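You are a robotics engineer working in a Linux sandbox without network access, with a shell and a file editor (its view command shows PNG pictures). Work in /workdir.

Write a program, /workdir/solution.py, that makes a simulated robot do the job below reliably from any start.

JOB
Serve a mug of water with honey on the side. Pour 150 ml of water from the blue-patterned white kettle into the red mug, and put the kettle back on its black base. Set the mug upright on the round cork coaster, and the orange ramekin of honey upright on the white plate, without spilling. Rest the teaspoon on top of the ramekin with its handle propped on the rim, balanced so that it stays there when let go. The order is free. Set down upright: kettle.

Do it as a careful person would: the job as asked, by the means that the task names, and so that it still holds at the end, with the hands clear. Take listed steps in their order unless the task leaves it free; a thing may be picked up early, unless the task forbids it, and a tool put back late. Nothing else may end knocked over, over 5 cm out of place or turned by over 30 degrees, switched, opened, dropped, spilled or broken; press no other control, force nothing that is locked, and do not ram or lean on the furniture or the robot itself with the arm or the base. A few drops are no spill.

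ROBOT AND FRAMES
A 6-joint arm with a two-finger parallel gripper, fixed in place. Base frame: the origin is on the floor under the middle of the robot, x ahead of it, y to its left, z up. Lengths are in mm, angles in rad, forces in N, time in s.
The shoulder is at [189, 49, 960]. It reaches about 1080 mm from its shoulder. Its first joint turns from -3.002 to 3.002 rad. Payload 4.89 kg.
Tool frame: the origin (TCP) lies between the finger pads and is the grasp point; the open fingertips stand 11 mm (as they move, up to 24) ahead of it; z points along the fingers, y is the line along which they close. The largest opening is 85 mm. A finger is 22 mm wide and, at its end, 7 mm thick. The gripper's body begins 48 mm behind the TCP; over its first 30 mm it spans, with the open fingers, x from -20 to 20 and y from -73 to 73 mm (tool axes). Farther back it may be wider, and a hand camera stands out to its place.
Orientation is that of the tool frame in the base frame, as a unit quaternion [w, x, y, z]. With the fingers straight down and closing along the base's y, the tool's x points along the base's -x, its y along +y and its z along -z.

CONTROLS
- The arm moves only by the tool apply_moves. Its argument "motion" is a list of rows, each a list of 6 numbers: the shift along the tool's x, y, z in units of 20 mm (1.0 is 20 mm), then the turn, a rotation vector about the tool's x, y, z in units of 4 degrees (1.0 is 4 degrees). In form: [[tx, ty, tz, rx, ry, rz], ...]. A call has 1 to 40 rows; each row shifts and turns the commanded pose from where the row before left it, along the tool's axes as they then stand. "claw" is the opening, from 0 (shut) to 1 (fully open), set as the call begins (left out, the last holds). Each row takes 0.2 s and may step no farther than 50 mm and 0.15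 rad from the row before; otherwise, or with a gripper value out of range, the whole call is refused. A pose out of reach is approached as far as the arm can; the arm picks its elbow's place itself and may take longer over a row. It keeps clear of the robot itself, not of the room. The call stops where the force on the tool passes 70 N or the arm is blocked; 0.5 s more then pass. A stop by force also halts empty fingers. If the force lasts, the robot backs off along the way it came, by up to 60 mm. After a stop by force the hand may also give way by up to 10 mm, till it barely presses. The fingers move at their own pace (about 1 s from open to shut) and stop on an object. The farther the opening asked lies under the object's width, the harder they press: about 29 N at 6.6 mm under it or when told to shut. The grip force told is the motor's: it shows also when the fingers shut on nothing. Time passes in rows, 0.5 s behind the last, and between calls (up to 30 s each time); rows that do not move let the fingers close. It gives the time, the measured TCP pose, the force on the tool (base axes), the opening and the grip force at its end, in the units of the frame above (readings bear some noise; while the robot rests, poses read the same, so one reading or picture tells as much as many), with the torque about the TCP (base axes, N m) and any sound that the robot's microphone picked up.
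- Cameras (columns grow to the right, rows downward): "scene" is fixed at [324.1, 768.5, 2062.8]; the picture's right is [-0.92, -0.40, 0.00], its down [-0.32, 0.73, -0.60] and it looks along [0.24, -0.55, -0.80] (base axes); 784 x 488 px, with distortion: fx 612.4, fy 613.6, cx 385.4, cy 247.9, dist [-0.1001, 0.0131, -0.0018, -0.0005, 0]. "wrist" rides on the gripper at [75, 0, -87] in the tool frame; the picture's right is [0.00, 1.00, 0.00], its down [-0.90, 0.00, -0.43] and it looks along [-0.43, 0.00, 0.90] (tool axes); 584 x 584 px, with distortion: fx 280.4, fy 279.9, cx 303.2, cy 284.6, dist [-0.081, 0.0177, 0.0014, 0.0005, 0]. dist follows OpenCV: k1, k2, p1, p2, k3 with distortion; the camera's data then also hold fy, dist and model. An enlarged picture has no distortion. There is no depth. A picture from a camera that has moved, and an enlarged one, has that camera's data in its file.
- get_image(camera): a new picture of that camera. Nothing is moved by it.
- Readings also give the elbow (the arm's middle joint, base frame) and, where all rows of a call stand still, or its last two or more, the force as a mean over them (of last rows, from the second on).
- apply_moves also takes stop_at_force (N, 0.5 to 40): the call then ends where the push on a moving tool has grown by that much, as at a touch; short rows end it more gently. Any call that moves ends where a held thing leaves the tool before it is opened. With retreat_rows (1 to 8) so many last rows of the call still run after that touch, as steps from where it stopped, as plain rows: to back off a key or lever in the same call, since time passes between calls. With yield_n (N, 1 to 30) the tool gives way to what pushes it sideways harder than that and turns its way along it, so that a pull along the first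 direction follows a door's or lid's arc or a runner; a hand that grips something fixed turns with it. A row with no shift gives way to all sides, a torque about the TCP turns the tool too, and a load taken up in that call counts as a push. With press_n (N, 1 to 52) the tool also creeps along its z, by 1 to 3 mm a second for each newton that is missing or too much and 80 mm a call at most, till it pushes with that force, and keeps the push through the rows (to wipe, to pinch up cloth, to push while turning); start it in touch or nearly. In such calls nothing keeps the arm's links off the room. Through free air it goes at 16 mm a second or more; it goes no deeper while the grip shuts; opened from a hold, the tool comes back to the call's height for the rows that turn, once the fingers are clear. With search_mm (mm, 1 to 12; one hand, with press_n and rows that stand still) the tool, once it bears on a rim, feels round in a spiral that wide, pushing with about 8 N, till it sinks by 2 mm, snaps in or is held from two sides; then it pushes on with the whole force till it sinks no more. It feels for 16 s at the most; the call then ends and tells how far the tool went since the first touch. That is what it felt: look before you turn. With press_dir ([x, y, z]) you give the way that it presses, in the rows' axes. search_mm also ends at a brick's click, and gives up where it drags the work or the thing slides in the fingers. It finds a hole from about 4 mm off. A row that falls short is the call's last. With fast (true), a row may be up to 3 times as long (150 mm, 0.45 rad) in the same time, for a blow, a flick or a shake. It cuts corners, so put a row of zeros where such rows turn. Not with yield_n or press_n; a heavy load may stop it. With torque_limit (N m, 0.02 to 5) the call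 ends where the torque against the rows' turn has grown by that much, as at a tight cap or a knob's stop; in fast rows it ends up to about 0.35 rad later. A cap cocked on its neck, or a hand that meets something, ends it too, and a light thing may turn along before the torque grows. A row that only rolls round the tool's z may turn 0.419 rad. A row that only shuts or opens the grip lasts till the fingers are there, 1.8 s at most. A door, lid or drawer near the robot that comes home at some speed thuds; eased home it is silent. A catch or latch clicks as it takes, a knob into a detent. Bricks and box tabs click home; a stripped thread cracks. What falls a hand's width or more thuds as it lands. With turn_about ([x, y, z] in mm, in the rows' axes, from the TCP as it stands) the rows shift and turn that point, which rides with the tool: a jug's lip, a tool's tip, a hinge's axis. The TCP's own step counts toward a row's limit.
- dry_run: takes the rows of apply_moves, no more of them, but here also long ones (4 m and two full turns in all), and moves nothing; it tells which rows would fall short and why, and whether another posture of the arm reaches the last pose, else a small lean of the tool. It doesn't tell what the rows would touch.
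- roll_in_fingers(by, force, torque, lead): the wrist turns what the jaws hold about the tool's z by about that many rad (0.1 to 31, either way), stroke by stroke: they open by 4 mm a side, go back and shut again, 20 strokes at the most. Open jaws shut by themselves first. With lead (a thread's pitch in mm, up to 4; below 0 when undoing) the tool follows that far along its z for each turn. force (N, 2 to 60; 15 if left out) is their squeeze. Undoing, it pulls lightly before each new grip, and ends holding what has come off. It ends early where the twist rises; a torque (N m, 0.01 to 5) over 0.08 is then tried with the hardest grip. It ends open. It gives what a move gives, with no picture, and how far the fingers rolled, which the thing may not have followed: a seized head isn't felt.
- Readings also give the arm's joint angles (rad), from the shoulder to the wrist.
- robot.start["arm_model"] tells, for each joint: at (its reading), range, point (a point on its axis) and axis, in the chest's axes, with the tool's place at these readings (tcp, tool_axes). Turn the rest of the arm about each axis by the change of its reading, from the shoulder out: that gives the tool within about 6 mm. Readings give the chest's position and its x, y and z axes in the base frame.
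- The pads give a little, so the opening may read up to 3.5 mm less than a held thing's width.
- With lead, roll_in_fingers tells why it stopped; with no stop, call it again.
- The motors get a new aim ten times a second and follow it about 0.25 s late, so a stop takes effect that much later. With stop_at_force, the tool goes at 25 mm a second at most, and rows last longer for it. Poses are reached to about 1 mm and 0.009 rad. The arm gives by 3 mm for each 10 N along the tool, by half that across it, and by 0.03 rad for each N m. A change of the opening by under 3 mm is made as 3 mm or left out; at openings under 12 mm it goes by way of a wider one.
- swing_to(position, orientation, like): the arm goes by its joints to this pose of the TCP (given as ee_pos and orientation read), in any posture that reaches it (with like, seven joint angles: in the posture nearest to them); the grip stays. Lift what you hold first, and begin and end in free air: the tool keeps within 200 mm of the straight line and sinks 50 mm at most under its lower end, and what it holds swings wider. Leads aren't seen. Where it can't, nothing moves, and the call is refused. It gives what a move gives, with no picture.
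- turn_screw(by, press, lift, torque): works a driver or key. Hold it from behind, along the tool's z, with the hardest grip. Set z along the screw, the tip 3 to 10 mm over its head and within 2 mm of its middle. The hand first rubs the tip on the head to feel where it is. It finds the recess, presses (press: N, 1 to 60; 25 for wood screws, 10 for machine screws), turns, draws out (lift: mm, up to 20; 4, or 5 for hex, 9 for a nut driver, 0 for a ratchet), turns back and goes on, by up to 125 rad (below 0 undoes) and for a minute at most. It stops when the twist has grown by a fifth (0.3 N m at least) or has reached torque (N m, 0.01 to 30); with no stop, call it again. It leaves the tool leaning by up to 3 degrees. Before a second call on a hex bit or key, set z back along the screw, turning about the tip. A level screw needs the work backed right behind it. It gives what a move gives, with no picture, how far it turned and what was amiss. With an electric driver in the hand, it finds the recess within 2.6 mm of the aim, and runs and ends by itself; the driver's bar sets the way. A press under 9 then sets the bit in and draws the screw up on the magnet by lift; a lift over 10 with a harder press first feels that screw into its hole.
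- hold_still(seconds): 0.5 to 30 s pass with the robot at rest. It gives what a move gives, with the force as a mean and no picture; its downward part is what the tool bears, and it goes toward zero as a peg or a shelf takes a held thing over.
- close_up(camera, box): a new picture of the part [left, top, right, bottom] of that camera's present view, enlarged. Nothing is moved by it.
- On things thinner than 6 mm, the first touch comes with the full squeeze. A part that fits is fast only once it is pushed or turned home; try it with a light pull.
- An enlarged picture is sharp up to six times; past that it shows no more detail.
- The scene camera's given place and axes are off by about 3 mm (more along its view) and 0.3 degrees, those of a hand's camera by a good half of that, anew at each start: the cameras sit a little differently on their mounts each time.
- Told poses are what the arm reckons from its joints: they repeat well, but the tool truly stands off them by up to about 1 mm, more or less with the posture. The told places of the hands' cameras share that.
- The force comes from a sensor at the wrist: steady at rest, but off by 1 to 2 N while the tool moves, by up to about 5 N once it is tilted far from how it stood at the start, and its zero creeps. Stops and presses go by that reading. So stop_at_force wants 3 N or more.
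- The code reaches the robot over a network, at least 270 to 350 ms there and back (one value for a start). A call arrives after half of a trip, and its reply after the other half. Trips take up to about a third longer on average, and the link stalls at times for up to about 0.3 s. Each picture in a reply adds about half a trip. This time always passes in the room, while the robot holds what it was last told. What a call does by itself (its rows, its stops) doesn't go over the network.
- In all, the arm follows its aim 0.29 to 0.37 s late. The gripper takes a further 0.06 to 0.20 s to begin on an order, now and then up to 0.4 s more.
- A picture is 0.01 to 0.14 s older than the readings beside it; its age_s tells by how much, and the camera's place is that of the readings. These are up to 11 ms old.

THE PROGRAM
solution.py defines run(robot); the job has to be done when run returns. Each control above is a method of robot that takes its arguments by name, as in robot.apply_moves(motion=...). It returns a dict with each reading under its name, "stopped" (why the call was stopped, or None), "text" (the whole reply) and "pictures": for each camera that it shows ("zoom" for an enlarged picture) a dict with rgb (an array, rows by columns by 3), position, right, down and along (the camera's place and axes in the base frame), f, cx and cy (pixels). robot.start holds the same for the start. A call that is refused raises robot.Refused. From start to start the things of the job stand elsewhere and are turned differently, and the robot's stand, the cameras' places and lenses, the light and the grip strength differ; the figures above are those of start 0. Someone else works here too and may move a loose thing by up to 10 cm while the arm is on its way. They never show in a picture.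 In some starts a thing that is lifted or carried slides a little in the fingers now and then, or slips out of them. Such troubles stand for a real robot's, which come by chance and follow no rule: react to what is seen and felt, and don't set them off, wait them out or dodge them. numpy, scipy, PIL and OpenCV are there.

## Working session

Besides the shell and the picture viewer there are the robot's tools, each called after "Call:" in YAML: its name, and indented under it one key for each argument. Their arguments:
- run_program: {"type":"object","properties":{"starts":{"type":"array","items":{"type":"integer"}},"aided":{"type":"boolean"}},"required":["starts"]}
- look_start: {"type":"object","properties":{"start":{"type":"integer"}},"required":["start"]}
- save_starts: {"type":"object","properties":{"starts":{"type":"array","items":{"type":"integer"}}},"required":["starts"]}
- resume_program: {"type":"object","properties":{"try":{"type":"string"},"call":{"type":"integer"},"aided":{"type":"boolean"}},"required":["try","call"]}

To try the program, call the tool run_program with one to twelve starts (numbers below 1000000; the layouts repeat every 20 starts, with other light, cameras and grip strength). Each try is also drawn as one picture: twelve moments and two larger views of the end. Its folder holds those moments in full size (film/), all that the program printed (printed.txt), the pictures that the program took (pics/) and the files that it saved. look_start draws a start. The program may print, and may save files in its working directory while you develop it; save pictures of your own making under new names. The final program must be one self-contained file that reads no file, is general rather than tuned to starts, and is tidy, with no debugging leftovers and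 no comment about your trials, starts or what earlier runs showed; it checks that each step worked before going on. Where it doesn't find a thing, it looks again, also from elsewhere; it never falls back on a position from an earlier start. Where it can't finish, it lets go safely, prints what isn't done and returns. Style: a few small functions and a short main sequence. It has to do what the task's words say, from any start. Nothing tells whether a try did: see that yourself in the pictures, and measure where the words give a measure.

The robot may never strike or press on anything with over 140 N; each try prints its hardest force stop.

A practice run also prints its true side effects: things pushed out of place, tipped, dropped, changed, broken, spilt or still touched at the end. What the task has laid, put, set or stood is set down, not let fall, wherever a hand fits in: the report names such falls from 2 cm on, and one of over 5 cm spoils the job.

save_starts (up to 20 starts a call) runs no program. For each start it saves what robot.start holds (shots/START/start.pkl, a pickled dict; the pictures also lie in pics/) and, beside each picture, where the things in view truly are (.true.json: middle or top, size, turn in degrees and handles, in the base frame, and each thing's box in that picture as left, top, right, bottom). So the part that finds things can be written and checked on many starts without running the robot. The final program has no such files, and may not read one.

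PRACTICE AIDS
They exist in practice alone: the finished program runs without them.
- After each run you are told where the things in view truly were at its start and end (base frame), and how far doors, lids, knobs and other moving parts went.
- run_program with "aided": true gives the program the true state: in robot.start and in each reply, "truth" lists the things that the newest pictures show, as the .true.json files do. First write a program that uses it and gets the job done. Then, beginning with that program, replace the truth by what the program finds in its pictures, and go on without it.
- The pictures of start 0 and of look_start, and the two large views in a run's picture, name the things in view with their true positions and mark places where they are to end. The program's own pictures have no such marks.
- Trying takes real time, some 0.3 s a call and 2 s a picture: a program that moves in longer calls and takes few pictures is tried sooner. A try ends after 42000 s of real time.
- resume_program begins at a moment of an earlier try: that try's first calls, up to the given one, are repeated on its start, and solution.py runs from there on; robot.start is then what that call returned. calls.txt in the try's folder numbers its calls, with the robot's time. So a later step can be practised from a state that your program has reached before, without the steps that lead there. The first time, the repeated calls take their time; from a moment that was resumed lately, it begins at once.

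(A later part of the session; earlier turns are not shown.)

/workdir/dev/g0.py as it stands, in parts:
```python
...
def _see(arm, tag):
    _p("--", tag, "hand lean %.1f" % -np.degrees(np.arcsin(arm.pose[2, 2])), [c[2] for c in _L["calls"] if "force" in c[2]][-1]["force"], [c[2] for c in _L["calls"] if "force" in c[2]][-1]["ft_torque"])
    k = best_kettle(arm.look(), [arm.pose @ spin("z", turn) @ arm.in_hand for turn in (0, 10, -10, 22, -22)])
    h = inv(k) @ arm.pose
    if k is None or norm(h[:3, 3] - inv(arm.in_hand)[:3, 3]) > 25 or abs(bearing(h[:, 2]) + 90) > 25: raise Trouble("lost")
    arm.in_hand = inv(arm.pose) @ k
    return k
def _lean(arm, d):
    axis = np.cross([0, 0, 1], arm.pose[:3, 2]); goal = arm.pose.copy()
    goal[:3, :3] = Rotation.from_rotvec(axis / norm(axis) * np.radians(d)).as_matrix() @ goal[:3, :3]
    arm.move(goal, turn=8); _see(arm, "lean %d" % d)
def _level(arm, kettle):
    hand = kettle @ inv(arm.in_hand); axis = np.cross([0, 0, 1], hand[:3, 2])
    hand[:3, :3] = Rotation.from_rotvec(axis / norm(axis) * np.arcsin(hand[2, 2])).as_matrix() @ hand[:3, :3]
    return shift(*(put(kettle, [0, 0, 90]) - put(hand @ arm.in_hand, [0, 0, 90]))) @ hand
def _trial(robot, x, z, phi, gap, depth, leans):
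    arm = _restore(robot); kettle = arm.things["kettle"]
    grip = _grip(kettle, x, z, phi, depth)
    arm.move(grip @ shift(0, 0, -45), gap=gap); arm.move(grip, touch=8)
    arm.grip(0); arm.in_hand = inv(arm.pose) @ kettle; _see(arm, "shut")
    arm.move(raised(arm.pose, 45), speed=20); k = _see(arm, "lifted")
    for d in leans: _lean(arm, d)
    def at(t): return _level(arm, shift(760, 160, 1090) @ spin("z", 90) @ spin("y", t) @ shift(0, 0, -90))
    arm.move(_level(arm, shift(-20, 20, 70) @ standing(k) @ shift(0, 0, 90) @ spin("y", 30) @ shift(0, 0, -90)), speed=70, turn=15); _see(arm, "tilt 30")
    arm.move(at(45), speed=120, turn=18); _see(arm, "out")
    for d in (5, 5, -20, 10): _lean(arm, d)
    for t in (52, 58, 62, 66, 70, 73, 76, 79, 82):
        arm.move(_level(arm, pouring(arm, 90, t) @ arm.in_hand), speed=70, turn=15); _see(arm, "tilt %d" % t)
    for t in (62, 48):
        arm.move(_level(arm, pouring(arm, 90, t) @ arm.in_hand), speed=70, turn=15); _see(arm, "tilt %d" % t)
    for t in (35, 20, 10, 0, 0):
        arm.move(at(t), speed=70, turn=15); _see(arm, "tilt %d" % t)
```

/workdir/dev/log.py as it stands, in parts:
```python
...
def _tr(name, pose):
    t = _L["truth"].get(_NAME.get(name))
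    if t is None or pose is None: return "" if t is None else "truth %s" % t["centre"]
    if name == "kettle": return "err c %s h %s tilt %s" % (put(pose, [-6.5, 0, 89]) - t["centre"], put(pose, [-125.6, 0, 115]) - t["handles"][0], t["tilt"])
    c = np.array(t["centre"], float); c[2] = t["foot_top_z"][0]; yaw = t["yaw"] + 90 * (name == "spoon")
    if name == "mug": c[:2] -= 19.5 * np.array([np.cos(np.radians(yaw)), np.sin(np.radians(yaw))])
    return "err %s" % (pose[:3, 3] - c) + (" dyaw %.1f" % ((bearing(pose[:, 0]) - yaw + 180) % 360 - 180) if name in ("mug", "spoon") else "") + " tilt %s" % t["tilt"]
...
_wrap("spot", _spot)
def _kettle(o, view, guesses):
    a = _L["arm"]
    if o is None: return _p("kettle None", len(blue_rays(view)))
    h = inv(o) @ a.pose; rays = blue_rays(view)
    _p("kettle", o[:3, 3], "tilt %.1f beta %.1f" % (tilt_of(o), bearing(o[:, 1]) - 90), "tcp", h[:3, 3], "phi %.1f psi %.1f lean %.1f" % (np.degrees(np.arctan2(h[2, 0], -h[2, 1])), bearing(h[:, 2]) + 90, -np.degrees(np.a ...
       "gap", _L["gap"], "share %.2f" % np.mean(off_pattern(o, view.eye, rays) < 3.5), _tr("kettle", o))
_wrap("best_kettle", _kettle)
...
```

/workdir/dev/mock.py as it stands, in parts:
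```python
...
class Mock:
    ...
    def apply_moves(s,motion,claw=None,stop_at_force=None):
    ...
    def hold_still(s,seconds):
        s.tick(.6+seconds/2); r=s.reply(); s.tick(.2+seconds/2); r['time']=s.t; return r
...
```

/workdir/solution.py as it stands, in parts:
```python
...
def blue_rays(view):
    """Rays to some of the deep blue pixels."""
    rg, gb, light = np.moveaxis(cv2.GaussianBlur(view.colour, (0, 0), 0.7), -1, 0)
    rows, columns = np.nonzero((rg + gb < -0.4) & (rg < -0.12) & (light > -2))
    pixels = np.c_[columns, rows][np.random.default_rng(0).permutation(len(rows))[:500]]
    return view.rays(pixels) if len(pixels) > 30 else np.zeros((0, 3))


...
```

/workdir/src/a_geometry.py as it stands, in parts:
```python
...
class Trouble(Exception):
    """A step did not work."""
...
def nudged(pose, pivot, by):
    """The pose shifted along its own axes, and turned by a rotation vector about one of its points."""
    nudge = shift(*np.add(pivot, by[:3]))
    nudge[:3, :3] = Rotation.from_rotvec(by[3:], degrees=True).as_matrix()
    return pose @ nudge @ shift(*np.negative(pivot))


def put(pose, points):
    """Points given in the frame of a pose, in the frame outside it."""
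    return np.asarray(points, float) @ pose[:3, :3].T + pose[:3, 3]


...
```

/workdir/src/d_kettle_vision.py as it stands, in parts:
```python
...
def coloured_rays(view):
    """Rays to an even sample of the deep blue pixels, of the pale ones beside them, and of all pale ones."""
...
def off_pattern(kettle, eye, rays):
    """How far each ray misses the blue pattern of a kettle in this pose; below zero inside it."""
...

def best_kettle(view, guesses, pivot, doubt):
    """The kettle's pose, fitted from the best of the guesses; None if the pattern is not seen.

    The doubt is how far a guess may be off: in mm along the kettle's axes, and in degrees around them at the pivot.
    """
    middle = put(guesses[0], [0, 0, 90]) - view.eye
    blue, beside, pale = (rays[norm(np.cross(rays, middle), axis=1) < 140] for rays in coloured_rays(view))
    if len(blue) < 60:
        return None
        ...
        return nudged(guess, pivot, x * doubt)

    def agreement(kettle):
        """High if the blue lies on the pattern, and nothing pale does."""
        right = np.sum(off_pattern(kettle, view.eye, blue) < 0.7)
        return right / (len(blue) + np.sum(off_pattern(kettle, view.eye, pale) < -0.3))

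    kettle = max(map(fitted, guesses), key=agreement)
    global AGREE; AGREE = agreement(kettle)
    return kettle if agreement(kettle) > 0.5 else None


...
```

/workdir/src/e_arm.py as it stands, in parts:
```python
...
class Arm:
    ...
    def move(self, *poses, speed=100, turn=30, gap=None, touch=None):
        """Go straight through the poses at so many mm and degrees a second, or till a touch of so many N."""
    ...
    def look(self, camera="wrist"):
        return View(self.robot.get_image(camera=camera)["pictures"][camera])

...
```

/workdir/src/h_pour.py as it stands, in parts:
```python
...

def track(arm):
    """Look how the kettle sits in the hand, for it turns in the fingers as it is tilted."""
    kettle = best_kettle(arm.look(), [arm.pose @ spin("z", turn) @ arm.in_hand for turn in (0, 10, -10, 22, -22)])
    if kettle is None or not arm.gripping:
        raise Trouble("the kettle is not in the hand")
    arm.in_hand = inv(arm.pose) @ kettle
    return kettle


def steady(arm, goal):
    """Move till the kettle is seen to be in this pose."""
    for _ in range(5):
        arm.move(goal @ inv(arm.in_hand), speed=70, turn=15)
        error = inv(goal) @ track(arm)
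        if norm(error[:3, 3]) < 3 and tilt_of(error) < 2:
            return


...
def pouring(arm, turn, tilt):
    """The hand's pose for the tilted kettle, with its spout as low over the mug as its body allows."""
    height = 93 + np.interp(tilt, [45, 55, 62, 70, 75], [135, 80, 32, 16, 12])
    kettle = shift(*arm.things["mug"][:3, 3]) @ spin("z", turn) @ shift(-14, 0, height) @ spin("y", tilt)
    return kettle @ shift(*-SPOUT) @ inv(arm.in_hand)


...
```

```bash
cd /workdir; python3 - <<'EOF'
s=open('/workdir/src/d_kettle_vision.py').read()
s=s.replace("    global AGREE; AGREE = agreement(kettle)\n","")
s=s.replace('''def best_kettle(view, guesses, pivot, doubt):''','''def best_kettle(view, guesses, pivot=(0, 0, 90), doubt=(20, 20, 10, 3, 3, 8)):''')
open('/workdir/src/d_kettle_vision.py','w').write(s)
s=open('/workdir/src/f_find.py').read()
s=s.replace("rays = blue_rays(view)","rays = coloured_rays(view)[0]")
open('/workdir/src/f_find.py','w').write(s)
s=open('/workdir/src/h_pour.py').read()
old=s[s.index('def track'):s.index('def steady')]
new='''def track(arm):
    """Look how the kettle sits in the hand, for it swings and turns in the fingers."""
    pivot = inv(arm.in_hand)[:3, 3]
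    guesses = [nudged(arm.pose @ arm.in_hand, pivot, (0, 0, 0, swing, tilt, swing))
               for tilt, swing in product((0, -12, 12, -24, 24), (0, 8, -8))]
    kettle = best_kettle(arm.look(), guesses, pivot, (2, 2, 4, 6, 8, 6))
    if kettle is None or not arm.gripping:
        raise Trouble("the kettle is not in the hand")
    arm.in_hand = inv(arm.pose) @ kettle
    return kettle


'''
open('/workdir/src/h_pour.py','w').write(s.replace(old,new))
s=open('/workdir/dev/log.py').read()
s=s.replace("def _kettle(o, view, guesses):","def _kettle(o, view, guesses, *more):").replace('''len(blue_rays(view)))''','''len(coloured_rays(view)[0]), _tr("kettle", None))''').replace("rays = blue_rays(view)","rays, _, pale = coloured_rays(view)")
s=s.replace('''"share %.2f" % np.mean(off_pattern(o, view.eye, rays) < 3.5)''','''"agree %.2f" % (np.sum(off_pattern(o, view.eye, rays) < .7) / (len(rays) + np.sum(off_pattern(o, view.eye, pale[norm(np.cross(pale, put(o, [0, 0, 90]) - view.eye), axis=1) < 140]) < -.3)))''')
open('/workdir/dev/log.py','w').write(s)
s=open('/workdir/dev/g0.py').read()
old=s[s.index("    k = best_kettle"):s.index("def _lean")]
s=s.replace(old,"    return track(arm)\n")
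old=s[s.index("    for d in (5, 5, -20, 10)"):]
s=s.replace(old,'''    for t in (52, 58, 62, 64, 66, 68, 70, 72, 74, 76, 78, 80, 82):
        arm.move(_level(arm, pouring(arm, 90, t) @ arm.in_hand), speed=70, turn=15); _see(arm, "tilt %d" % t)
    for t in (62, 48):
        arm.move(_level(arm, pouring(arm, 90, t) @ arm.in_hand), speed=70, turn=15); _see(arm, "tilt %d" % t)
    for t in (35, 30, 20, 20, 10, 0, 0):
        arm.move(at(t), speed=70, turn=15); _see(arm, "tilt %d" % t)
    for d in (4, -8, 4): _lean(arm, d)
''')
open('/workdir/dev/g0.py','w').write(s)
EOF
cat > dev/g1.py <<'EOF'
def _main(robot): _trial(robot, -122, 116, 55, 54, 2, ())
EOF
python3 dev/build.py dev/log.py dev/_state.py dev/g0.py dev/g1.py
```

```text
1078 lines
```

Call:
resume_program:
  try: "runs/010_start0"
  call: 51
  aided: true

```text
start 0: the program ran to its end; ended at 192 s after 61 calls; force stops 0; side effects: teaspoon lies in ramekin, not on its rim; kettle is still touched; picture: runs/013_start0/film.png
truly, at the start (base frame, mm): ceramic kettle middle [1028.0, -40.0, 1020.0], turned -143.0 degrees; mug middle [597.0, 351.0, 962.0], turned 81.0 degrees; cork coaster middle [509.0, 55.0, 918.0], turned 27.0 degrees; ramekin middle [555.0, -141.0, 936.0], turned -142.0 degrees; side plate middle [594.0, -349.0, 927.0], turned 59.0 degrees; teaspoon middle [453.0, -101.0, 919.0], turned 147.0 degrees; faucet spout middle [358.0, -722.0, 1248.0], turned to 0.0 degrees (shut -35.0, open 70.0)
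truly, at the end (base frame, mm): ceramic kettle middle [762.0, 153.0, 1085.0], turned -91.0 degrees; mug middle [706.0, 313.0, 962.0], turned 75.0 degrees; kettle base top [1034.0, -35.0, 932.0], turned -135.0 degrees; cork coaster middle [509.0, 55.0, 918.0], turned 27.0 degrees; ramekin middle [597.0, -348.0, 941.0], turned -162.0 degrees; side plate middle [594.0, -349.0, 927.0], turned 59.0 degrees; teaspoon middle [453.0, -101.0, 919.0], turned 147.0 degrees; kettle lid middle [767.0, 161.0, 1177.0], turned to -0.0 degrees (shut 0.0, open 82.0); kettle switch middle [864.0, 187.0, 1011.0], turned to -0.0 degrees (shut 0.0, open 14.0); kettle base middle [1034.0, -35.0, 926.0], turned -143.0 degrees; kettle base plug middle [1089.0, 212.0, 1100.0], turned -45.0 degrees; kettle base cord middle [1078.0, 149.0, 952.0]; cake fork middle [431.0, 177.0, 919.0], turned -45.0 degrees
truly, parts that move: faucet spout turns from -35 (shut) to 70 (open) degrees: 0 at the start, 0 to 0 on the way, 0 at the end; kettle lid turns from 0 (shut) to 82 (open) degrees: -0 at the start, -0 to -0 on the way, -0 at the end; sink light switch turns from 0 (shut) to 40 (open) degrees: 40 at the start, 40 to 40 on the way, 40 at the end; kettle switch turns from 0 (shut) to 14 (open) degrees: -0 at the start, -0 to -0 on the way, -0 at the end
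.08, -0.35]
 43 166.1 kettle [ 759.7   94.1 1013.2] tilt 40.1 beta -269.5 tcp [-122.4    2.8  104.2] phi 70.9 psi 1.6 lean -2.4 gap 20.7 agree 0.95 err c [0.2 0.4 0.5] h [ 0.  -1.1  1.1] tilt 40
 44 169.2 -- tilt 30 hand lean 0.1 [0.8, 2.5, -13.1] [-1.03, -0.12, -0.32]
 45 169.2 kettle [ 758.6  114.2 1011.2] tilt 30.5 beta -269.9 tcp [-122.7    3.4  104.5] phi 70.3 psi 1.6 lean -2.2 gap 21.1 agree 0.95 err c [-0.8  0.8  1.2] h [ 1.  -1.7  1. ] tilt 31
 46 172.1 -- tilt 20 hand lean 0.3 [0.7, 2.7, -13.1] [-1.13, -0.11, -0.3]
 47 172.1 kettle [755.4 110.4 997.9] tilt 27.8 beta 89.3 tcp [-122.3    3.2  102.6] phi 62.5 psi 1.6 lean -3.2 gap 24.1 agree 0.95 err c [-1.7 -0.1 -0.3] h [ 1.6 -0.5  1. ] tilt 27
 48 174.7 -- tilt 20 hand lean -0.4 [0.8, 2.5, -13.3] [-1.24, -0.17, -0.31]
 49 174.7 kettle [ 760.1  123.2 1003. ] tilt 22.5 beta 89.3 tcp [-121.9    2.8  102.3] phi 60.0 psi 2.6 lean -2.8 gap 25.2 agree 0.98 err c [-0.7 -0.8 -0.3] h [ 0.5 -1.   1.2] tilt 22
 50 177.7 -- tilt 10 hand lean 0.2 [0.3, 3.2, -13.3] [-1.35, -0.16, -0.43]
 51 177.7 kettle [757.5 135.6 996.3] tilt 14.1 beta 89.1 tcp [-121.6    2.8  101. ] phi 56.3 psi 3.3 lean -2.8 gap 26.6 agree 0.98 err c [-1.  -0.3  0.1] h [ 0.2 -1.7  1. ] tilt 14
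 52 180.8 -- tilt 0 hand lean 0.0 [0.5, 2.5, -13.2] [-1.44, -0.14, -0.31]
 53 180.8 kettle [759.8 154.5 994.3] tilt 4.0 beta 87.9 tcp [-121.3    1.8  100.9] phi 53.8 psi 4.9 lean -2.8 gap 28.1 agree 0.97 err c [-0.3 -1.3 -0.6] h [-0.  -1.8  0.8] tilt 3
 54 183.3 -- tilt 0 hand lean -0.0 [1.0, 2.6, -13.5] [-1.45, -0.2, -0.31]
 55 183.3 kettle [753.  156.4 998. ] tilt 3.7 beta -269.2 tcp [-120.7    2.4  100.1] phi 52.5 psi 4.3 lean -3.6 gap 28.5 agree 0.96 err c [-1.5 -1.9 -1. ] h [ 1.  -2.4  0.7] tilt 3
 56 186.0 -- lean 4 hand lean 3.9 [0.9, 2.3, -13.2] [-1.45, 0.04, -0.29]
 57 186.0 kettle [761.7 154.  996.1] tilt 6.3 beta 84.5 tcp [-121.2    2.4   99.2] phi 51.3 psi 10.5 lean -2.0 gap 28.9 agree 0.93 err c [ 0.1 -1.7 -1.1] h [ 0.9 -2.   0.9] tilt 5
 58 189.0 -- lean -8 hand lean -4.3 [0.7, 3.0, -13.1] [-1.41, -0.25, -0.37]
 59 189.0 kettle [747.7 153.6 996.1] tilt 2.9 beta -264.8 tcp [-120.6    1.6  100. ] phi 50.7 psi -0.1 lean -5.3 gap 29.6 agree 0.92 err c [-1.6 -1.5 -0.7] h [ 0.7 -1.7  0.9] tilt 2
 60 191.8 -- lean 4 hand lean -0.1 [0.8, 2.6, -13.4] [-1.43, -0.14, -0.31]
 61 191.8 kettle [758.5 155.  996.3] tilt 3.5 beta 88.2 tcp [-120.8    1.1  100.6] phi 51.5 psi 7.0 lean -2.9 gap 29.6 agree 0.94 err c [ 0.4 -1.   0.4] h [-0.  -1.9  0.3] tilt 4
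```

```bash
cd /workdir; cat > dev/show.sh <<'EOF'
#!/bin/bash
# compact print of the last run
d=${1:-$(ls -d runs/* | tail -1)}
sed -E 's/kettle \[[^]]*\] //; s/ +/ /g; s/\[ /[/g' $d/printed.txt | cut -c1-${2:-170}
EOF
chmod +x dev/show.sh; dev/show.sh | paste - - | cut -c1-230
```

```text
 3 104.7 apply_moves None [934.9, -108.4, 1047.3] F [2.0, 2.1, -0.2] gap 54.0 0.1 []	 4 108.2 apply_moves None [934.8, -108.0, 1046.4] F [1.0, 2.2, -1.6] gap 35.9 28.7 []
 4 108.2 -- shut hand lean -0.0 [1.0, 2.2, -1.6] [-0.91, 0.99, -0.36]	 5 108.2 tilt 0.8 beta 37.7 tcp [-120.8 2.4 114.8] phi 56.5 psi 4.1 lean -0.6 gap 35.9 agree 0.93 err c [-1.6 0. -0.6] h [-1.5 -1.8 0.7] tilt 0
 6 112.6 -- lifted hand lean 0.0 [2.7, 2.1, -15.2] [-1.16, 1.25, -0.44]	 7 112.6 tilt 1.7 beta 39.2 tcp [-120.7 2.3 114.6] phi 55.5 psi 2.7 lean -1.7 gap 36.6 agree 0.87 err c [-0.7 -0.5 -0.3] h [-1.6 -1.4 0.2] tilt 1
 8 116.9 -- tilt 30 hand lean -0.1 [2.0, 1.5, -14.6] [-0.83, 0.91, -0.3]	 9 116.9 tilt 28.4 beta 39.2 tcp [-120.4 1.5 114.5] phi 55.8 psi 2.4 lean -1.3 gap 36.6 agree 0.92 err c [-0.5 -1.1 1.1] h [-2.1 -1.5 1.6] tilt 29
 10 122.9 -- out hand lean 0.5 [0.4, 2.9, -15.4] [-0.88, -0.25, -0.38]	 11 122.9 tilt 40.2 beta -269.3 tcp [-122. 1.1 112.3] phi 61.3 psi 1.6 lean -1.7 gap 31.4 agree 0.86 err c [-0.8 0.1 1.5] h [-0.7 -1. 1.2] tilt 41
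 12 126.3 -- tilt 52 hand lean 0.4 [0.8, 2.5, -15.5] [-0.77, -0.24, -0.34]	 13 126.3 tilt 46.8 beta 89.4 tcp [-122.3 2.6 109.9] phi 66.5 psi 1.8 lean -2.3 gap 26.6 agree 0.98 err c [-0.1 -0.1 0.5] h [-0.5 -0.6 1.2] tilt 47
 14 129.0 -- tilt 58 hand lean 0.2 [0.7, 2.6, -15.0] [-0.56, -0.13, -0.3]	 15 129.0 tilt 54.1 beta 89.8 tcp [-122.5 3.1 107.7] phi 70.0 psi 1.3 lean -2.8 gap 23.7 agree 0.94 err c [-1.5 -0.5 -0. ] h [-0.1 -0.2 1.7] tilt 53
 16 131.6 -- tilt 62 hand lean -0.2 [0.5, 2.2, -15.0] [-0.37, -0.12, -0.28]	 17 131.6 tilt 61.3 beta 89.6 tcp [-122.4 2.5 106.7] phi 70.5 psi 1.1 lean -3.4 gap 22.9 agree 0.92 err c [-1.4 -2.5 -0.1] h [0.4 1.1 1.8] tilt 59
 18 133.9 -- tilt 64 hand lean -0.2 [0.8, 2.4, -15.3] [-0.37, -0.2, -0.32]	 19 133.9 tilt 60.1 beta -268.6 tcp [-123.1 3.1 107.4] phi 74.7 psi 0.6 lean -2.1 gap 21.8 agree 0.94 err c [-1.4 0.4 0.6] h [-0. -0.3 1.9] tilt 60
 20 136.4 -- tilt 66 hand lean 0.1 [0.7, 2.6, -15.3] [-0.31, -0.19, -0.32]	 21 136.4 tilt 62.4 beta 89.8 tcp [-123.9 2.5 106. ] phi 78.3 psi 1.4 lean -1.9 gap 20.7 agree 0.91 err c [-0.2 1. 1.2] h [-0.9 0.8 1.8] tilt 62
 22 138.9 -- tilt 68 hand lean -0.0 [0.5, 2.2, -15.2] [-0.28, -0.2, -0.29]	 23 138.9 tilt 64.1 beta 89.5 tcp [-125. 1.5 105.5] phi 82.4 psi 2.0 lean -2.1 gap 19.6 agree 0.93 err c [0.7 0.2 0.9] h [-0.4 0.5 2.3] tilt 64
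 24 141.3 -- tilt 70 hand lean 0.2 [1.0, 2.3, -15.3] [-0.18, -0.15, -0.32]	 25 141.3 tilt 68.4 beta 89.5 tcp [-124.6 2. 104.9] phi 83.5 psi 2.7 lean -2.5 gap 19.2 agree 0.94 err c [2.3 0.5 0.1] h [-0.7 0.8 1.4] tilt 68
 26 143.8 -- tilt 72 hand lean 0.0 [0.6, 2.5, -15.4] [-0.05, -0.2, -0.31]	 27 143.8 tilt 71.1 beta -269.3 tcp [-124.5 2.1 105. ] phi 84.3 psi 1.9 lean -1.9 gap 19.2 agree 0.94 err c [0.6 1. 0.7] h [-0.6 1.1 1.8] tilt 71
 28 146.2 -- tilt 74 hand lean -0.2 [0.9, 2.4, -15.0] [0.05, -0.15, -0.28]	 29 146.2 tilt 74.1 beta 89.5 tcp [-124.6 1.8 105. ] phi 84.4 psi 2.0 lean -2.1 gap 19.2 agree 0.94 err c [1. 0.8 0.3] h [-1.5 1.2 1.9] tilt 74
 30 148.7 -- tilt 76 hand lean 0.2 [1.1, 2.3, -14.4] [0.07, -0.15, -0.3]	 31 148.7 tilt 76.5 beta 89.6 tcp [-124.2 1.7 105. ] phi 83.8 psi 2.5 lean -2.5 gap 19.2 agree 0.94 err c [2. -0.3 0.6] h [-0.5 1.3 1.4] tilt 76
 32 150.9 -- tilt 78 hand lean -0.2 [0.7, 2.6, -14.5] [0.13, -0.15, -0.32]	 33 150.9 tilt 77.4 beta 89.8 tcp [-124.2 2.7 104.6] phi 84.2 psi 0.9 lean -3.2 gap 19.2 agree 0.94 err c [-1.3 0.7 0.1] h [-0.3 1.2 2. ] tilt 77
 34 153.2 -- tilt 80 hand lean -0.0 [0.8, 2.4, -14.2] [0.2, -0.18, -0.3]	 35 153.2 tilt 80.1 beta -269.5 tcp [-124.8 2.2 104.7] phi 84.3 psi 1.7 lean -2.5 gap 19.2 agree 0.94 err c [0. 1.1 0.4] h [-0.7 1.2 1.2] tilt 80
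 36 155.4 -- tilt 82 hand lean -0.0 [0.7, 2.2, -14.0] [0.25, -0.16, -0.27]	 37 155.4 tilt 81.2 beta -269.7 tcp [-124.8 2.1 105. ] phi 84.8 psi 1.7 lean -2.1 gap 19.2 agree 0.94 err c [0.3 1.5 0.2] h [-0.7 1. 1.8] tilt 81
 38 158.9 -- tilt 62 hand lean 0.2 [0.7, 2.5, -13.0] [-0.25, -0.1, -0.3]	 39 158.9 tilt 63.0 beta 90.0 tcp [-124.2 2.4 104.8] phi 84.6 psi 2.2 lean -1.9 gap 19.2 agree 0.93 err c [1.3 1.3 1. ] h [-0.5 0.3 1.9] tilt 63
 40 162.1 -- tilt 48 hand lean -0.1 [1.0, 2.6, -13.4] [-0.43, -0.23, -0.32]	 41 162.1 tilt 56.6 beta 89.8 tcp [-123.3 2.4 103.7] phi 75.7 psi 2.1 lean -2.5 gap 19.6 agree 0.91 err c [1.1 -0.5 0.8] h [-0.2 0.7 2.6] tilt 56
 42 166.1 -- tilt 35 hand lean -0.1 [0.3, 2.7, -12.7] [-0.83, -0.08, -0.35]	 43 166.1 tilt 40.1 beta -269.5 tcp [-122.4 2.8 104.2] phi 70.9 psi 1.6 lean -2.4 gap 20.7 agree 0.95 err c [0.2 0.4 0.5] h [0. -1.1 1.1] tilt 40
 44 169.2 -- tilt 30 hand lean 0.1 [0.8, 2.5, -13.1] [-1.03, -0.12, -0.32]	 45 169.2 tilt 30.5 beta -269.9 tcp [-122.7 3.4 104.5] phi 70.3 psi 1.6 lean -2.2 gap 21.1 agree 0.95 err c [-0.8 0.8 1.2] h [1. -1.7 1. ] tilt 31
 46 172.1 -- tilt 20 hand lean 0.3 [0.7, 2.7, -13.1] [-1.13, -0.11, -0.3]	 47 172.1 tilt 27.8 beta 89.3 tcp [-122.3 3.2 102.6] phi 62.5 psi 1.6 lean -3.2 gap 24.1 agree 0.95 err c [-1.7 -0.1 -0.3] h [1.6 -0.5 1. ] tilt 27
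 48 174.7 -- tilt 20 hand lean -0.4 [0.8, 2.5, -13.3] [-1.24, -0.17, -0.31]	 49 174.7 tilt 22.5 beta 89.3 tcp [-121.9 2.8 102.3] phi 60.0 psi 2.6 lean -2.8 gap 25.2 agree 0.98 err c [-0.7 -0.8 -0.3] h [0.5 -1. 1.2] tilt 22
 50 177.7 -- tilt 10 hand lean 0.2 [0.3, 3.2, -13.3] [-1.35, -0.16, -0.43]	 51 177.7 tilt 14.1 beta 89.1 tcp [-121.6 2.8 101. ] phi 56.3 psi 3.3 lean -2.8 gap 26.6 agree 0.98 err c [-1. -0.3 0.1] h [0.2 -1.7 1. ] tilt 14
 52 180.8 -- tilt 0 hand lean 0.0 [0.5, 2.5, -13.2] [-1.44, -0.14, -0.31]	 53 180.8 tilt 4.0 beta 87.9 tcp [-121.3 1.8 100.9] phi 53.8 psi 4.9 lean -2.8 gap 28.1 agree 0.97 err c [-0.3 -1.3 -0.6] h [-0. -1.8 0.8] tilt 3
 54 183.3 -- tilt 0 hand lean -0.0 [1.0, 2.6, -13.5] [-1.45, -0.2, -0.31]	 55 183.3 tilt 3.7 beta -269.2 tcp [-120.7 2.4 100.1] phi 52.5 psi 4.3 lean -3.6 gap 28.5 agree 0.96 err c [-1.5 -1.9 -1. ] h [1. -2.4 0.7] tilt 3
 56 186.0 -- lean 4 hand lean 3.9 [0.9, 2.3, -13.2] [-1.45, 0.04, -0.29]	 57 186.0 tilt 6.3 beta 84.5 tcp [-121.2 2.4 99.2] phi 51.3 psi 10.5 lean -2.0 gap 28.9 agree 0.93 err c [0.1 -1.7 -1.1] h [0.9 -2. 0.9] tilt 5
 58 189.0 -- lean -8 hand lean -4.3 [0.7, 3.0, -13.1] [-1.41, -0.25, -0.37]	 59 189.0 tilt 2.9 beta -264.8 tcp [-120.6 1.6 100. ] phi 50.7 psi -0.1 lean -5.3 gap 29.6 agree 0.92 err c [-1.6 -1.5 -0.7] h [0.7 -1.7 0.9] tilt 2
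 60 191.8 -- lean 4 hand lean -0.1 [0.8, 2.6, -13.4] [-1.43, -0.14, -0.31]	 61 191.8 tilt 3.5 beta 88.2 tcp [-120.8 1.1 100.6] phi 51.5 psi 7.0 lean -2.9 gap 29.6 agree 0.94 err c [0.4 -1. 0.4] h [-0. -1.9 0.3] tilt 4
```

```bash
cd /workdir; ls -l --time-style=full-iso runs/013_start0 runs/013_start0/pics runs/013_start0/film | awk '{print $7,$9}' | cut -c1-8,19- | head -30; for d in runs/*; do echo $d $(stat -c %y $d/solution.py | cut -c12-19) $(stat -c %y $d/printed.txt | cut -c12-19) $(tail -1 $d/calls.txt); done; uptime
```

```text
 
 
00:00:00 calls.txt
15:56:02 film
00:00:00 film.png
15:54:59 log.pkl
15:54:58 pics
15:54:59 printed.txt
15:09:25 solution.py
 
 
 
00:00:00 00_98s.png
00:00:00 01_105s.png
00:00:00 02_113s.png
00:00:00 03_123s.png
00:00:00 04_132s.png
00:00:00 05_139s.png
00:00:00 06_146s.png
00:00:00 07_155s.png
00:00:00 08_166s.png
00:00:00 09_175s.png
00:00:00 10_186s.png
00:00:00 11_192s.png
 
 
 
00:00:00 068_wrist.json
00:00:00 068_wrist.png
00:00:00 074_wrist.json
runs/002_start0 11:15:04 11:17:42 27 91.7 s hold_still
runs/003_start0 11:19:51 11:26:10 49 214.3 s hold_still
runs/004_start0 11:28:15 11:30:22 20 42.4 s close_up
runs/005_start0 11:37:46 11:40:11 25 41.2 s get_image
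runs/006_start0 11:42:34 11:45:27 35 64.9 s get_image
runs/007_start0 11:47:19 11:59:37 74 137.4 s hold_still
runs/008_start0 12:03:26 12:38:46 125 225.3 s close_up
runs/008_start6 12:03:26 12:56:27 142 251.3 s close_up
runs/008_start8 12:03:26 12:30:10 67 122.4 s close_up
runs/008_start9 12:03:26 12:31:18 67 119.3 s close_up
runs/009_start0 13:12:39 13:42:33 90 141.8 s close_up
runs/010_start0 14:39:20 14:46:19 82 135.4 s get_image
runs/011_start0 14:52:51 14:57:48 68 124.4 s get_image
runs/012_start0 15:01:00 15:03:34 82 147.9 s get_image
runs/013_start0 15:09:25 15:54:59 112 192.1 s get_image
 15:56:36 up  4:57,  0 users,  load average: 0.02, 0.02, 0.00
```

View /workdir/runs/013_start0/film.png

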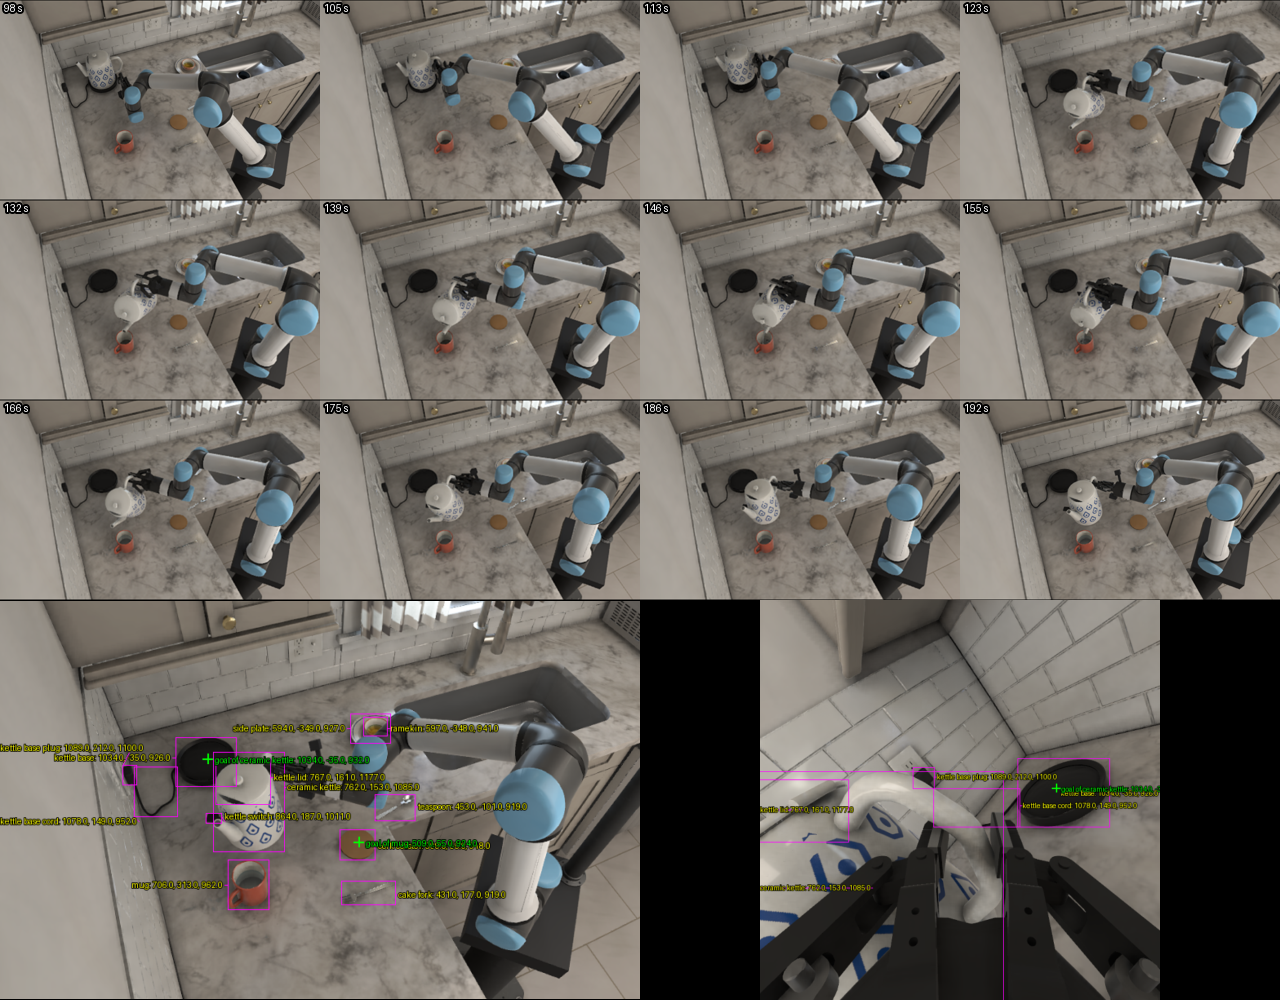

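```bash
cd /workdir; ls -l --time-style=full-iso -tr runs/009_start0/*.pkl runs/008_start*/*.pkl | awk '{print substr($7,1,8),$9}' | paste - - - 
```

```text
12:04:02 runs/008_start9/h0.pkl	12:04:05 runs/008_start6/h0.pkl	12:04:06 runs/008_start8/h0.pkl
12:04:07 runs/008_start0/h0.pkl	12:04:34 runs/008_start9/h1.pkl	12:04:39 runs/008_start6/h1.pkl
12:04:41 runs/008_start0/h1.pkl	12:04:42 runs/008_start8/h1.pkl	12:04:51 runs/008_start9/h2.pkl
12:04:59 runs/008_start0/h2.pkl	12:05:03 runs/008_start8/h2.pkl	12:05:03 runs/008_start6/h2.pkl
12:06:41 runs/008_start9/h3.pkl	12:07:00 runs/008_start0/h3.pkl	12:07:39 runs/008_start8/h3.pkl
12:09:00 runs/008_start9/h4.pkl	12:09:19 runs/008_start8/h4.pkl	12:12:13 runs/008_start8/h5.pkl
12:12:48 runs/008_start9/h5.pkl	12:28:23 runs/008_start8/h6.pkl	12:29:20 runs/008_start9/h6.pkl
12:30:10 runs/008_start8/h7.pkl	12:31:18 runs/008_start9/h7.pkl	12:37:04 runs/008_start0/h4.pkl
12:38:46 runs/008_start0/h5.pkl	12:52:26 runs/008_start6/h3.pkl	12:56:27 runs/008_start6/h4.pkl
13:13:02 runs/009_start0/h0.pkl	13:13:15 runs/009_start0/h1.pkl	13:13:29 runs/009_start0/h2.pkl
13:13:41 runs/009_start0/h3.pkl	13:13:51 runs/009_start0/h4.pkl	13:14:20 runs/009_start0/h5.pkl
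13:14:37 runs/009_start0/h6.pkl	13:14:50 runs/009_start0/h7.pkl	13:16:11 runs/009_start0/h8.pkl
13:17:16 runs/009_start0/h9.pkl	13:19:03 runs/009_start0/h10.pkl	13:21:09 runs/009_start0/h11.pkl
13:23:37 runs/009_start0/h12.pkl	13:30:51 runs/009_start0/h13.pkl	13:38:23 runs/009_start0/h14.pkl
13:39:49 runs/009_start0/h15.pkl	13:40:59 runs/009_start0/h16.pkl	13:42:33 runs/009_start0/h17.pkl
```

```bash
cd /workdir; cat > dev/f1.py <<'EOF'
import numpy as np
def run(robot):
    np.set_printoptions(suppress=True, precision=2, linewidth=200)
    def w(): return robot.hold_still(seconds=1)["mean force"]
    robot.apply_moves(motion=[[0,0,1,0,0,0]]*3)
    for name, row, n in (("zero", [0]*6, 3), ("roll .05x10", [0,0,0,0,0,.0125], 10), ("roll .2x5", [0,0,0,0,0,.05], 5), ("roll 1x1", [0,0,0,0,0,.25], 1), ("shift .1x10", [.005,0,0,0,0,0], 10), ("shift .5x5", [.025,0,0,0,0,0], 5), ("shift 4x1", [.2,0,0,0,0,0], 1)):
        out = [w()]; ends = []
        for i in range(9):
            r = robot.apply_moves(motion=[row]*n); ends.append(r["force"]); out.append(w())
        out = np.array(out); print(name, "jump rms", np.sqrt((np.diff(out, axis=0)**2).mean(0)), "z", out[:, 2], "end-mean", np.std(np.array(ends) - out[1:]), r["time"], r["ee_pos"], r["joint angles"][-1])
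    print(robot.apply_moves(motion=[[0,0,0,0,0,.05]]*2 + [[0]*6]*6)["text"])
EOF
cp dev/f1.py solution.py
```

```text
(no output)
```

Call:
run_program:
  starts: [0,8]
  aided: true

```text
start 0: the program ran to its end; ended at 259 s after 135 calls; force stops 0; side effects: teaspoon lies in ramekin, not on its rim; picture: runs/014_start0/film.png
truly, at the start (base frame, mm): ceramic kettle middle [1028.0, -40.0, 1020.0], turned -143.0 degrees; mug middle [597.0, 351.0, 962.0], turned 81.0 degrees; cork coaster middle [509.0, 55.0, 918.0], turned 27.0 degrees; ramekin middle [555.0, -141.0, 936.0], turned -142.0 degrees; side plate middle [594.0, -349.0, 927.0], turned 59.0 degrees; teaspoon middle [453.0, -101.0, 919.0], turned 147.0 degrees; faucet spout middle [358.0, -722.0, 1248.0], turned to 0.0 degrees (shut -35.0, open 70.0)
truly, at the end (base frame, mm): ceramic kettle middle [1028.0, -40.0, 1020.0], turned -143.0 degrees; mug middle [597.0, 351.0, 962.0], turned 81.0 degrees; cork coaster middle [509.0, 55.0, 918.0], turned 27.0 degrees; ramekin middle [555.0, -141.0, 936.0], turned -142.0 degrees; side plate middle [594.0, -349.0, 927.0], turned 59.0 degrees; teaspoon middle [453.0, -101.0, 919.0], turned 147.0 degrees; faucet spout middle [358.0, -722.0, 1248.0], turned to 0.0 degrees (shut -35.0, open 70.0)
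truly, parts that move: faucet spout turns from -35 (shut) to 70 (open) degrees: 0 at the start, 0 to 0 on the way, 0 at the end
zero jump rms [0.03 0.04 0.04] z [0.51 0.48 0.44 0.48 0.56 0.5  0.55 0.55 0.57 0.56] end-mean 0.21191076621895868 32.5 [330.7, -339.0, 1184.3] -1.211
roll .05x10 jump rms [0.11 0.07 0.09] z [0.53 0.4  0.5  0.48 0.43 0.47 0.33 0.23 0.3  0.39] end-mean 0.2234797750950703 77.8 [330.7, -339.0, 1184.3] -1.133
roll .2x5 jump rms [0.1  0.15 0.09] z [0.36 0.32 0.38 0.4  0.34 0.41 0.19 0.29 0.27 0.24] end-mean 0.1641522261827971 114.2 [330.7, -338.8, 1184.3] -0.977
roll 1x1 jump rms [0.15 0.21 0.15] z [ 0.25  0.24  0.26  0.33 -0.01  0.14  0.13  0.28  0.37  0.22] end-mean 0.1562006026169154 143.3 [330.6, -338.7, 1184.3] -0.82
shift .1x10 jump rms [0.12 0.13 0.1 ] z [ 0.23  0.28  0.19  0.29  0.3   0.15 -0.05 -0.06 -0.09  0.01] end-mean 0.15270402260097315 188.8 [322.4, -335.8, 1184.3] -0.836
shift .5x5 jump rms [0.15 0.23 0.18] z [ 0.    0.15 -0.02  0.06 -0.05 -0.12 -0.11 -0.11  0.21 -0.15] end-mean 0.17668957068705202 225.2 [301.9, -327.5, 1184.2] -0.878
shift 4x1 jump rms [0.15 0.24 0.15] z [-0.15 -0.28 -0.05 -0.2  -0.1  -0.19 -0.25  0.04  0.02 -0.07] end-mean 0.14801938849015228 254.4 [268.0, -313.3, 1184.2] -0.958
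time: 258.8
ee_pos: [267.9, -313.3, 1184.2]
orientation: [0.0, 0.2, 0.98, 0.001]
force: [-0.3, 0.0, -0.2]
mean force: [-0.2, -0.12, -0.08]
ft_torque: [0.0, -0.03, -0.01]
finger_gap: 85.1
finger_force: 0.0
joint angles: [-1.349, -0.323, 0.0, 1.731, 1.407, 1.571, -0.949]
elbow: [37.1, 132.9, 1363.0]
joints allow a turn about the tool's z of: [4.014, -2.094]
chest position: [0.0, -0.1, 960.0]
chest axes: [[1.0, 0.0, 0.0], [0.0, 1.0, 0.0], [0.0, 0.0, 1.0]]

start 8: the program ran to its end; ended at 259 s after 135 calls; force stops 0; side effects: teaspoon lies in ramekin, not on its rim; picture: runs/014_start8/film.png
truly, at the start (base frame, mm): ceramic kettle middle [1028.0, -39.0, 1020.0], turned -143.0 degrees; mug middle [671.0, 312.0, 962.0], turned 156.0 degrees; cork coaster middle [554.0, 20.0, 918.0], turned -28.0 degrees; ramekin middle [672.0, -182.0, 936.0], turned 54.0 degrees; side plate middle [652.0, -414.0, 927.0], turned -107.0 degrees; teaspoon middle [484.0, -200.0, 919.0], turned -155.0 degrees; cake fork middle [431.0, 177.0, 919.0], turned -45.0 degrees
truly, at the end (base frame, mm): ceramic kettle middle [1028.0, -39.0, 1020.0], turned -143.0 degrees; mug middle [671.0, 312.0, 962.0], turned 156.0 degrees; cork coaster middle [554.0, 20.0, 918.0], turned -28.0 degrees; ramekin middle [672.0, -182.0, 936.0], turned 54.0 degrees; side plate middle [652.0, -414.0, 927.0], turned -107.0 degrees; teaspoon middle [484.0, -200.0, 919.0], turned -155.0 degrees; cake fork middle [431.0, 177.0, 919.0], turned -45.0 degrees
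zero jump rms [0.02 0.03 0.02] z [0.39 0.43 0.44 0.43 0.44 0.46 0.45 0.46 0.45 0.46] end-mean 0.12353836810910902 32.2 [463.7, 100.1, 1183.8] -0.086
roll .05x10 jump rms [0.13 0.16 0.15] z [0.46 0.36 0.41 0.17 0.36 0.44 0.31 0.08 0.09 0.26] end-mean 0.11127518749720318 77.6 [463.6, 100.3, 1182.7] -0.007
roll .2x5 jump rms [0.19 0.17 0.21] z [ 0.22  0.26  0.42  0.35  0.66  0.45  0.47  0.27  0.39 -0.01] end-mean 0.13510043005214437 113.7 [463.6, 100.4, 1182.8] 0.152
roll 1x1 jump rms [0.19 0.16 0.26] z [-0.01  0.27 -0.03  0.34  0.01  0.02  0.29  0.47  0.21  0.33] end-mean 0.07965115988002433 142.8 [463.6, 100.5, 1182.8] 0.309
shift .1x10 jump rms [0.18 0.22 0.18] z [ 0.32  0.06  0.08 -0.18  0.08  0.01  0.05  0.08 -0.1  -0.3 ] end-mean 0.12657891697365017 188.3 [455.0, 104.0, 1183.1] 0.314
shift .5x5 jump rms [0.11 0.15 0.17] z [-0.3  -0.11 -0.03  0.    0.04  0.15 -0.03  0.3   0.08  0.1 ] end-mean 0.10951946416756278 224.6 [434.8, 112.3, 1183.6] 0.333
shift 4x1 jump rms [0.26 0.35 0.28] z [ 0.1   0.37 -0.11  0.17  0.22  0.34 -0.16  0.06  0.06 -0.11] end-mean 0.1581451122963017 253.9 [400.8, 126.0, 1183.2] 0.368
time: 258.4
ee_pos: [400.8, 126.0, 1183.1]
orientation: [0.0, 0.199, 0.98, 0.0]
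force: [-0.5, -0.2, -0.1]
mean force: [-0.42, -0.02, -0.03]
ft_torque: [0.02, -0.06, 0.01]
finger_gap: 85.2
finger_force: 0.0
joint angles: [-0.024, -0.356, 0.0, 1.756, 1.398, 1.571, 0.377]
elbow: [-88.0, 11.2, 1358.1]
joints allow a turn about the tool's z of: [2.618, -3.316]
chest position: [0.1, 0.0, 959.9]
chest axes: [[1.0, 0.0, 0.0], [0.0, 1.0, 0.0], [0.0, 0.0, 1.0]]
```

```bash
cd /workdir; cat runs/014_start*/printed.txt | head -60
```

```text
zero jump rms [0.03 0.04 0.04] z [0.51 0.48 0.44 0.48 0.56 0.5  0.55 0.55 0.57 0.56] end-mean 0.21191076621895868 32.5 [330.7, -339.0, 1184.3] -1.211
roll .05x10 jump rms [0.11 0.07 0.09] z [0.53 0.4  0.5  0.48 0.43 0.47 0.33 0.23 0.3  0.39] end-mean 0.2234797750950703 77.8 [330.7, -339.0, 1184.3] -1.133
roll .2x5 jump rms [0.1  0.15 0.09] z [0.36 0.32 0.38 0.4  0.34 0.41 0.19 0.29 0.27 0.24] end-mean 0.1641522261827971 114.2 [330.7, -338.8, 1184.3] -0.977
roll 1x1 jump rms [0.15 0.21 0.15] z [ 0.25  0.24  0.26  0.33 -0.01  0.14  0.13  0.28  0.37  0.22] end-mean 0.1562006026169154 143.3 [330.6, -338.7, 1184.3] -0.82
shift .1x10 jump rms [0.12 0.13 0.1 ] z [ 0.23  0.28  0.19  0.29  0.3   0.15 -0.05 -0.06 -0.09  0.01] end-mean 0.15270402260097315 188.8 [322.4, -335.8, 1184.3] -0.836
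shift .5x5 jump rms [0.15 0.23 0.18] z [ 0.    0.15 -0.02  0.06 -0.05 -0.12 -0.11 -0.11  0.21 -0.15] end-mean 0.17668957068705202 225.2 [301.9, -327.5, 1184.2] -0.878
shift 4x1 jump rms [0.15 0.24 0.15] z [-0.15 -0.28 -0.05 -0.2  -0.1  -0.19 -0.25  0.04  0.02 -0.07] end-mean 0.14801938849015228 254.4 [268.0, -313.3, 1184.2] -0.958
time: 258.8
ee_pos: [267.9, -313.3, 1184.2]
orientation: [0.0, 0.2, 0.98, 0.001]
force: [-0.3, 0.0, -0.2]
mean force: [-0.2, -0.12, -0.08]
ft_torque: [0.0, -0.03, -0.01]
finger_gap: 85.1
finger_force: 0.0
joint angles: [-1.349, -0.323, 0.0, 1.731, 1.407, 1.571, -0.949]
elbow: [37.1, 132.9, 1363.0]
joints allow a turn about the tool's z of: [4.014, -2.094]
chest position: [0.0, -0.1, 960.0]
chest axes: [[1.0, 0.0, 0.0], [0.0, 1.0, 0.0], [0.0, 0.0, 1.0]]
zero jump rms [0.02 0.03 0.02] z [0.39 0.43 0.44 0.43 0.44 0.46 0.45 0.46 0.45 0.46] end-mean 0.12353836810910902 32.2 [463.7, 100.1, 1183.8] -0.086
roll .05x10 jump rms [0.13 0.16 0.15] z [0.46 0.36 0.41 0.17 0.36 0.44 0.31 0.08 0.09 0.26] end-mean 0.11127518749720318 77.6 [463.6, 100.3, 1182.7] -0.007
roll .2x5 jump rms [0.19 0.17 0.21] z [ 0.22  0.26  0.42  0.35  0.66  0.45  0.47  0.27  0.39 -0.01] end-mean 0.13510043005214437 113.7 [463.6, 100.4, 1182.8] 0.152
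roll 1x1 jump rms [0.19 0.16 0.26] z [-0.01  0.27 -0.03  0.34  0.01  0.02  0.29  0.47  0.21  0.33] end-mean 0.07965115988002433 142.8 [463.6, 100.5, 1182.8] 0.309
shift .1x10 jump rms [0.18 0.22 0.18] z [ 0.32  0.06  0.08 -0.18  0.08  0.01  0.05  0.08 -0.1  -0.3 ] end-mean 0.12657891697365017 188.3 [455.0, 104.0, 1183.1] 0.314
shift .5x5 jump rms [0.11 0.15 0.17] z [-0.3  -0.11 -0.03  0.    0.04  0.15 -0.03  0.3   0.08  0.1 ] end-mean 0.10951946416756278 224.6 [434.8, 112.3, 1183.6] 0.333
shift 4x1 jump rms [0.26 0.35 0.28] z [ 0.1   0.37 -0.11  0.17  0.22  0.34 -0.16  0.06  0.06 -0.11] end-mean 0.1581451122963017 253.9 [400.8, 126.0, 1183.2] 0.368
time: 258.4
ee_pos: [400.8, 126.0, 1183.1]
orientation: [0.0, 0.199, 0.98, 0.0]
force: [-0.5, -0.2, -0.1]
mean force: [-0.42, -0.02, -0.03]
ft_torque: [0.02, -0.06, 0.01]
finger_gap: 85.2
finger_force: 0.0
joint angles: [-0.024, -0.356, 0.0, 1.756, 1.398, 1.571, 0.377]
elbow: [-88.0, 11.2, 1358.1]
joints allow a turn about the tool's z of: [2.618, -3.316]
chest position: [0.1, 0.0, 959.9]
chest axes: [[1.0, 0.0, 0.0], [0.0, 1.0, 0.0], [0.0, 0.0, 1.0]]
```

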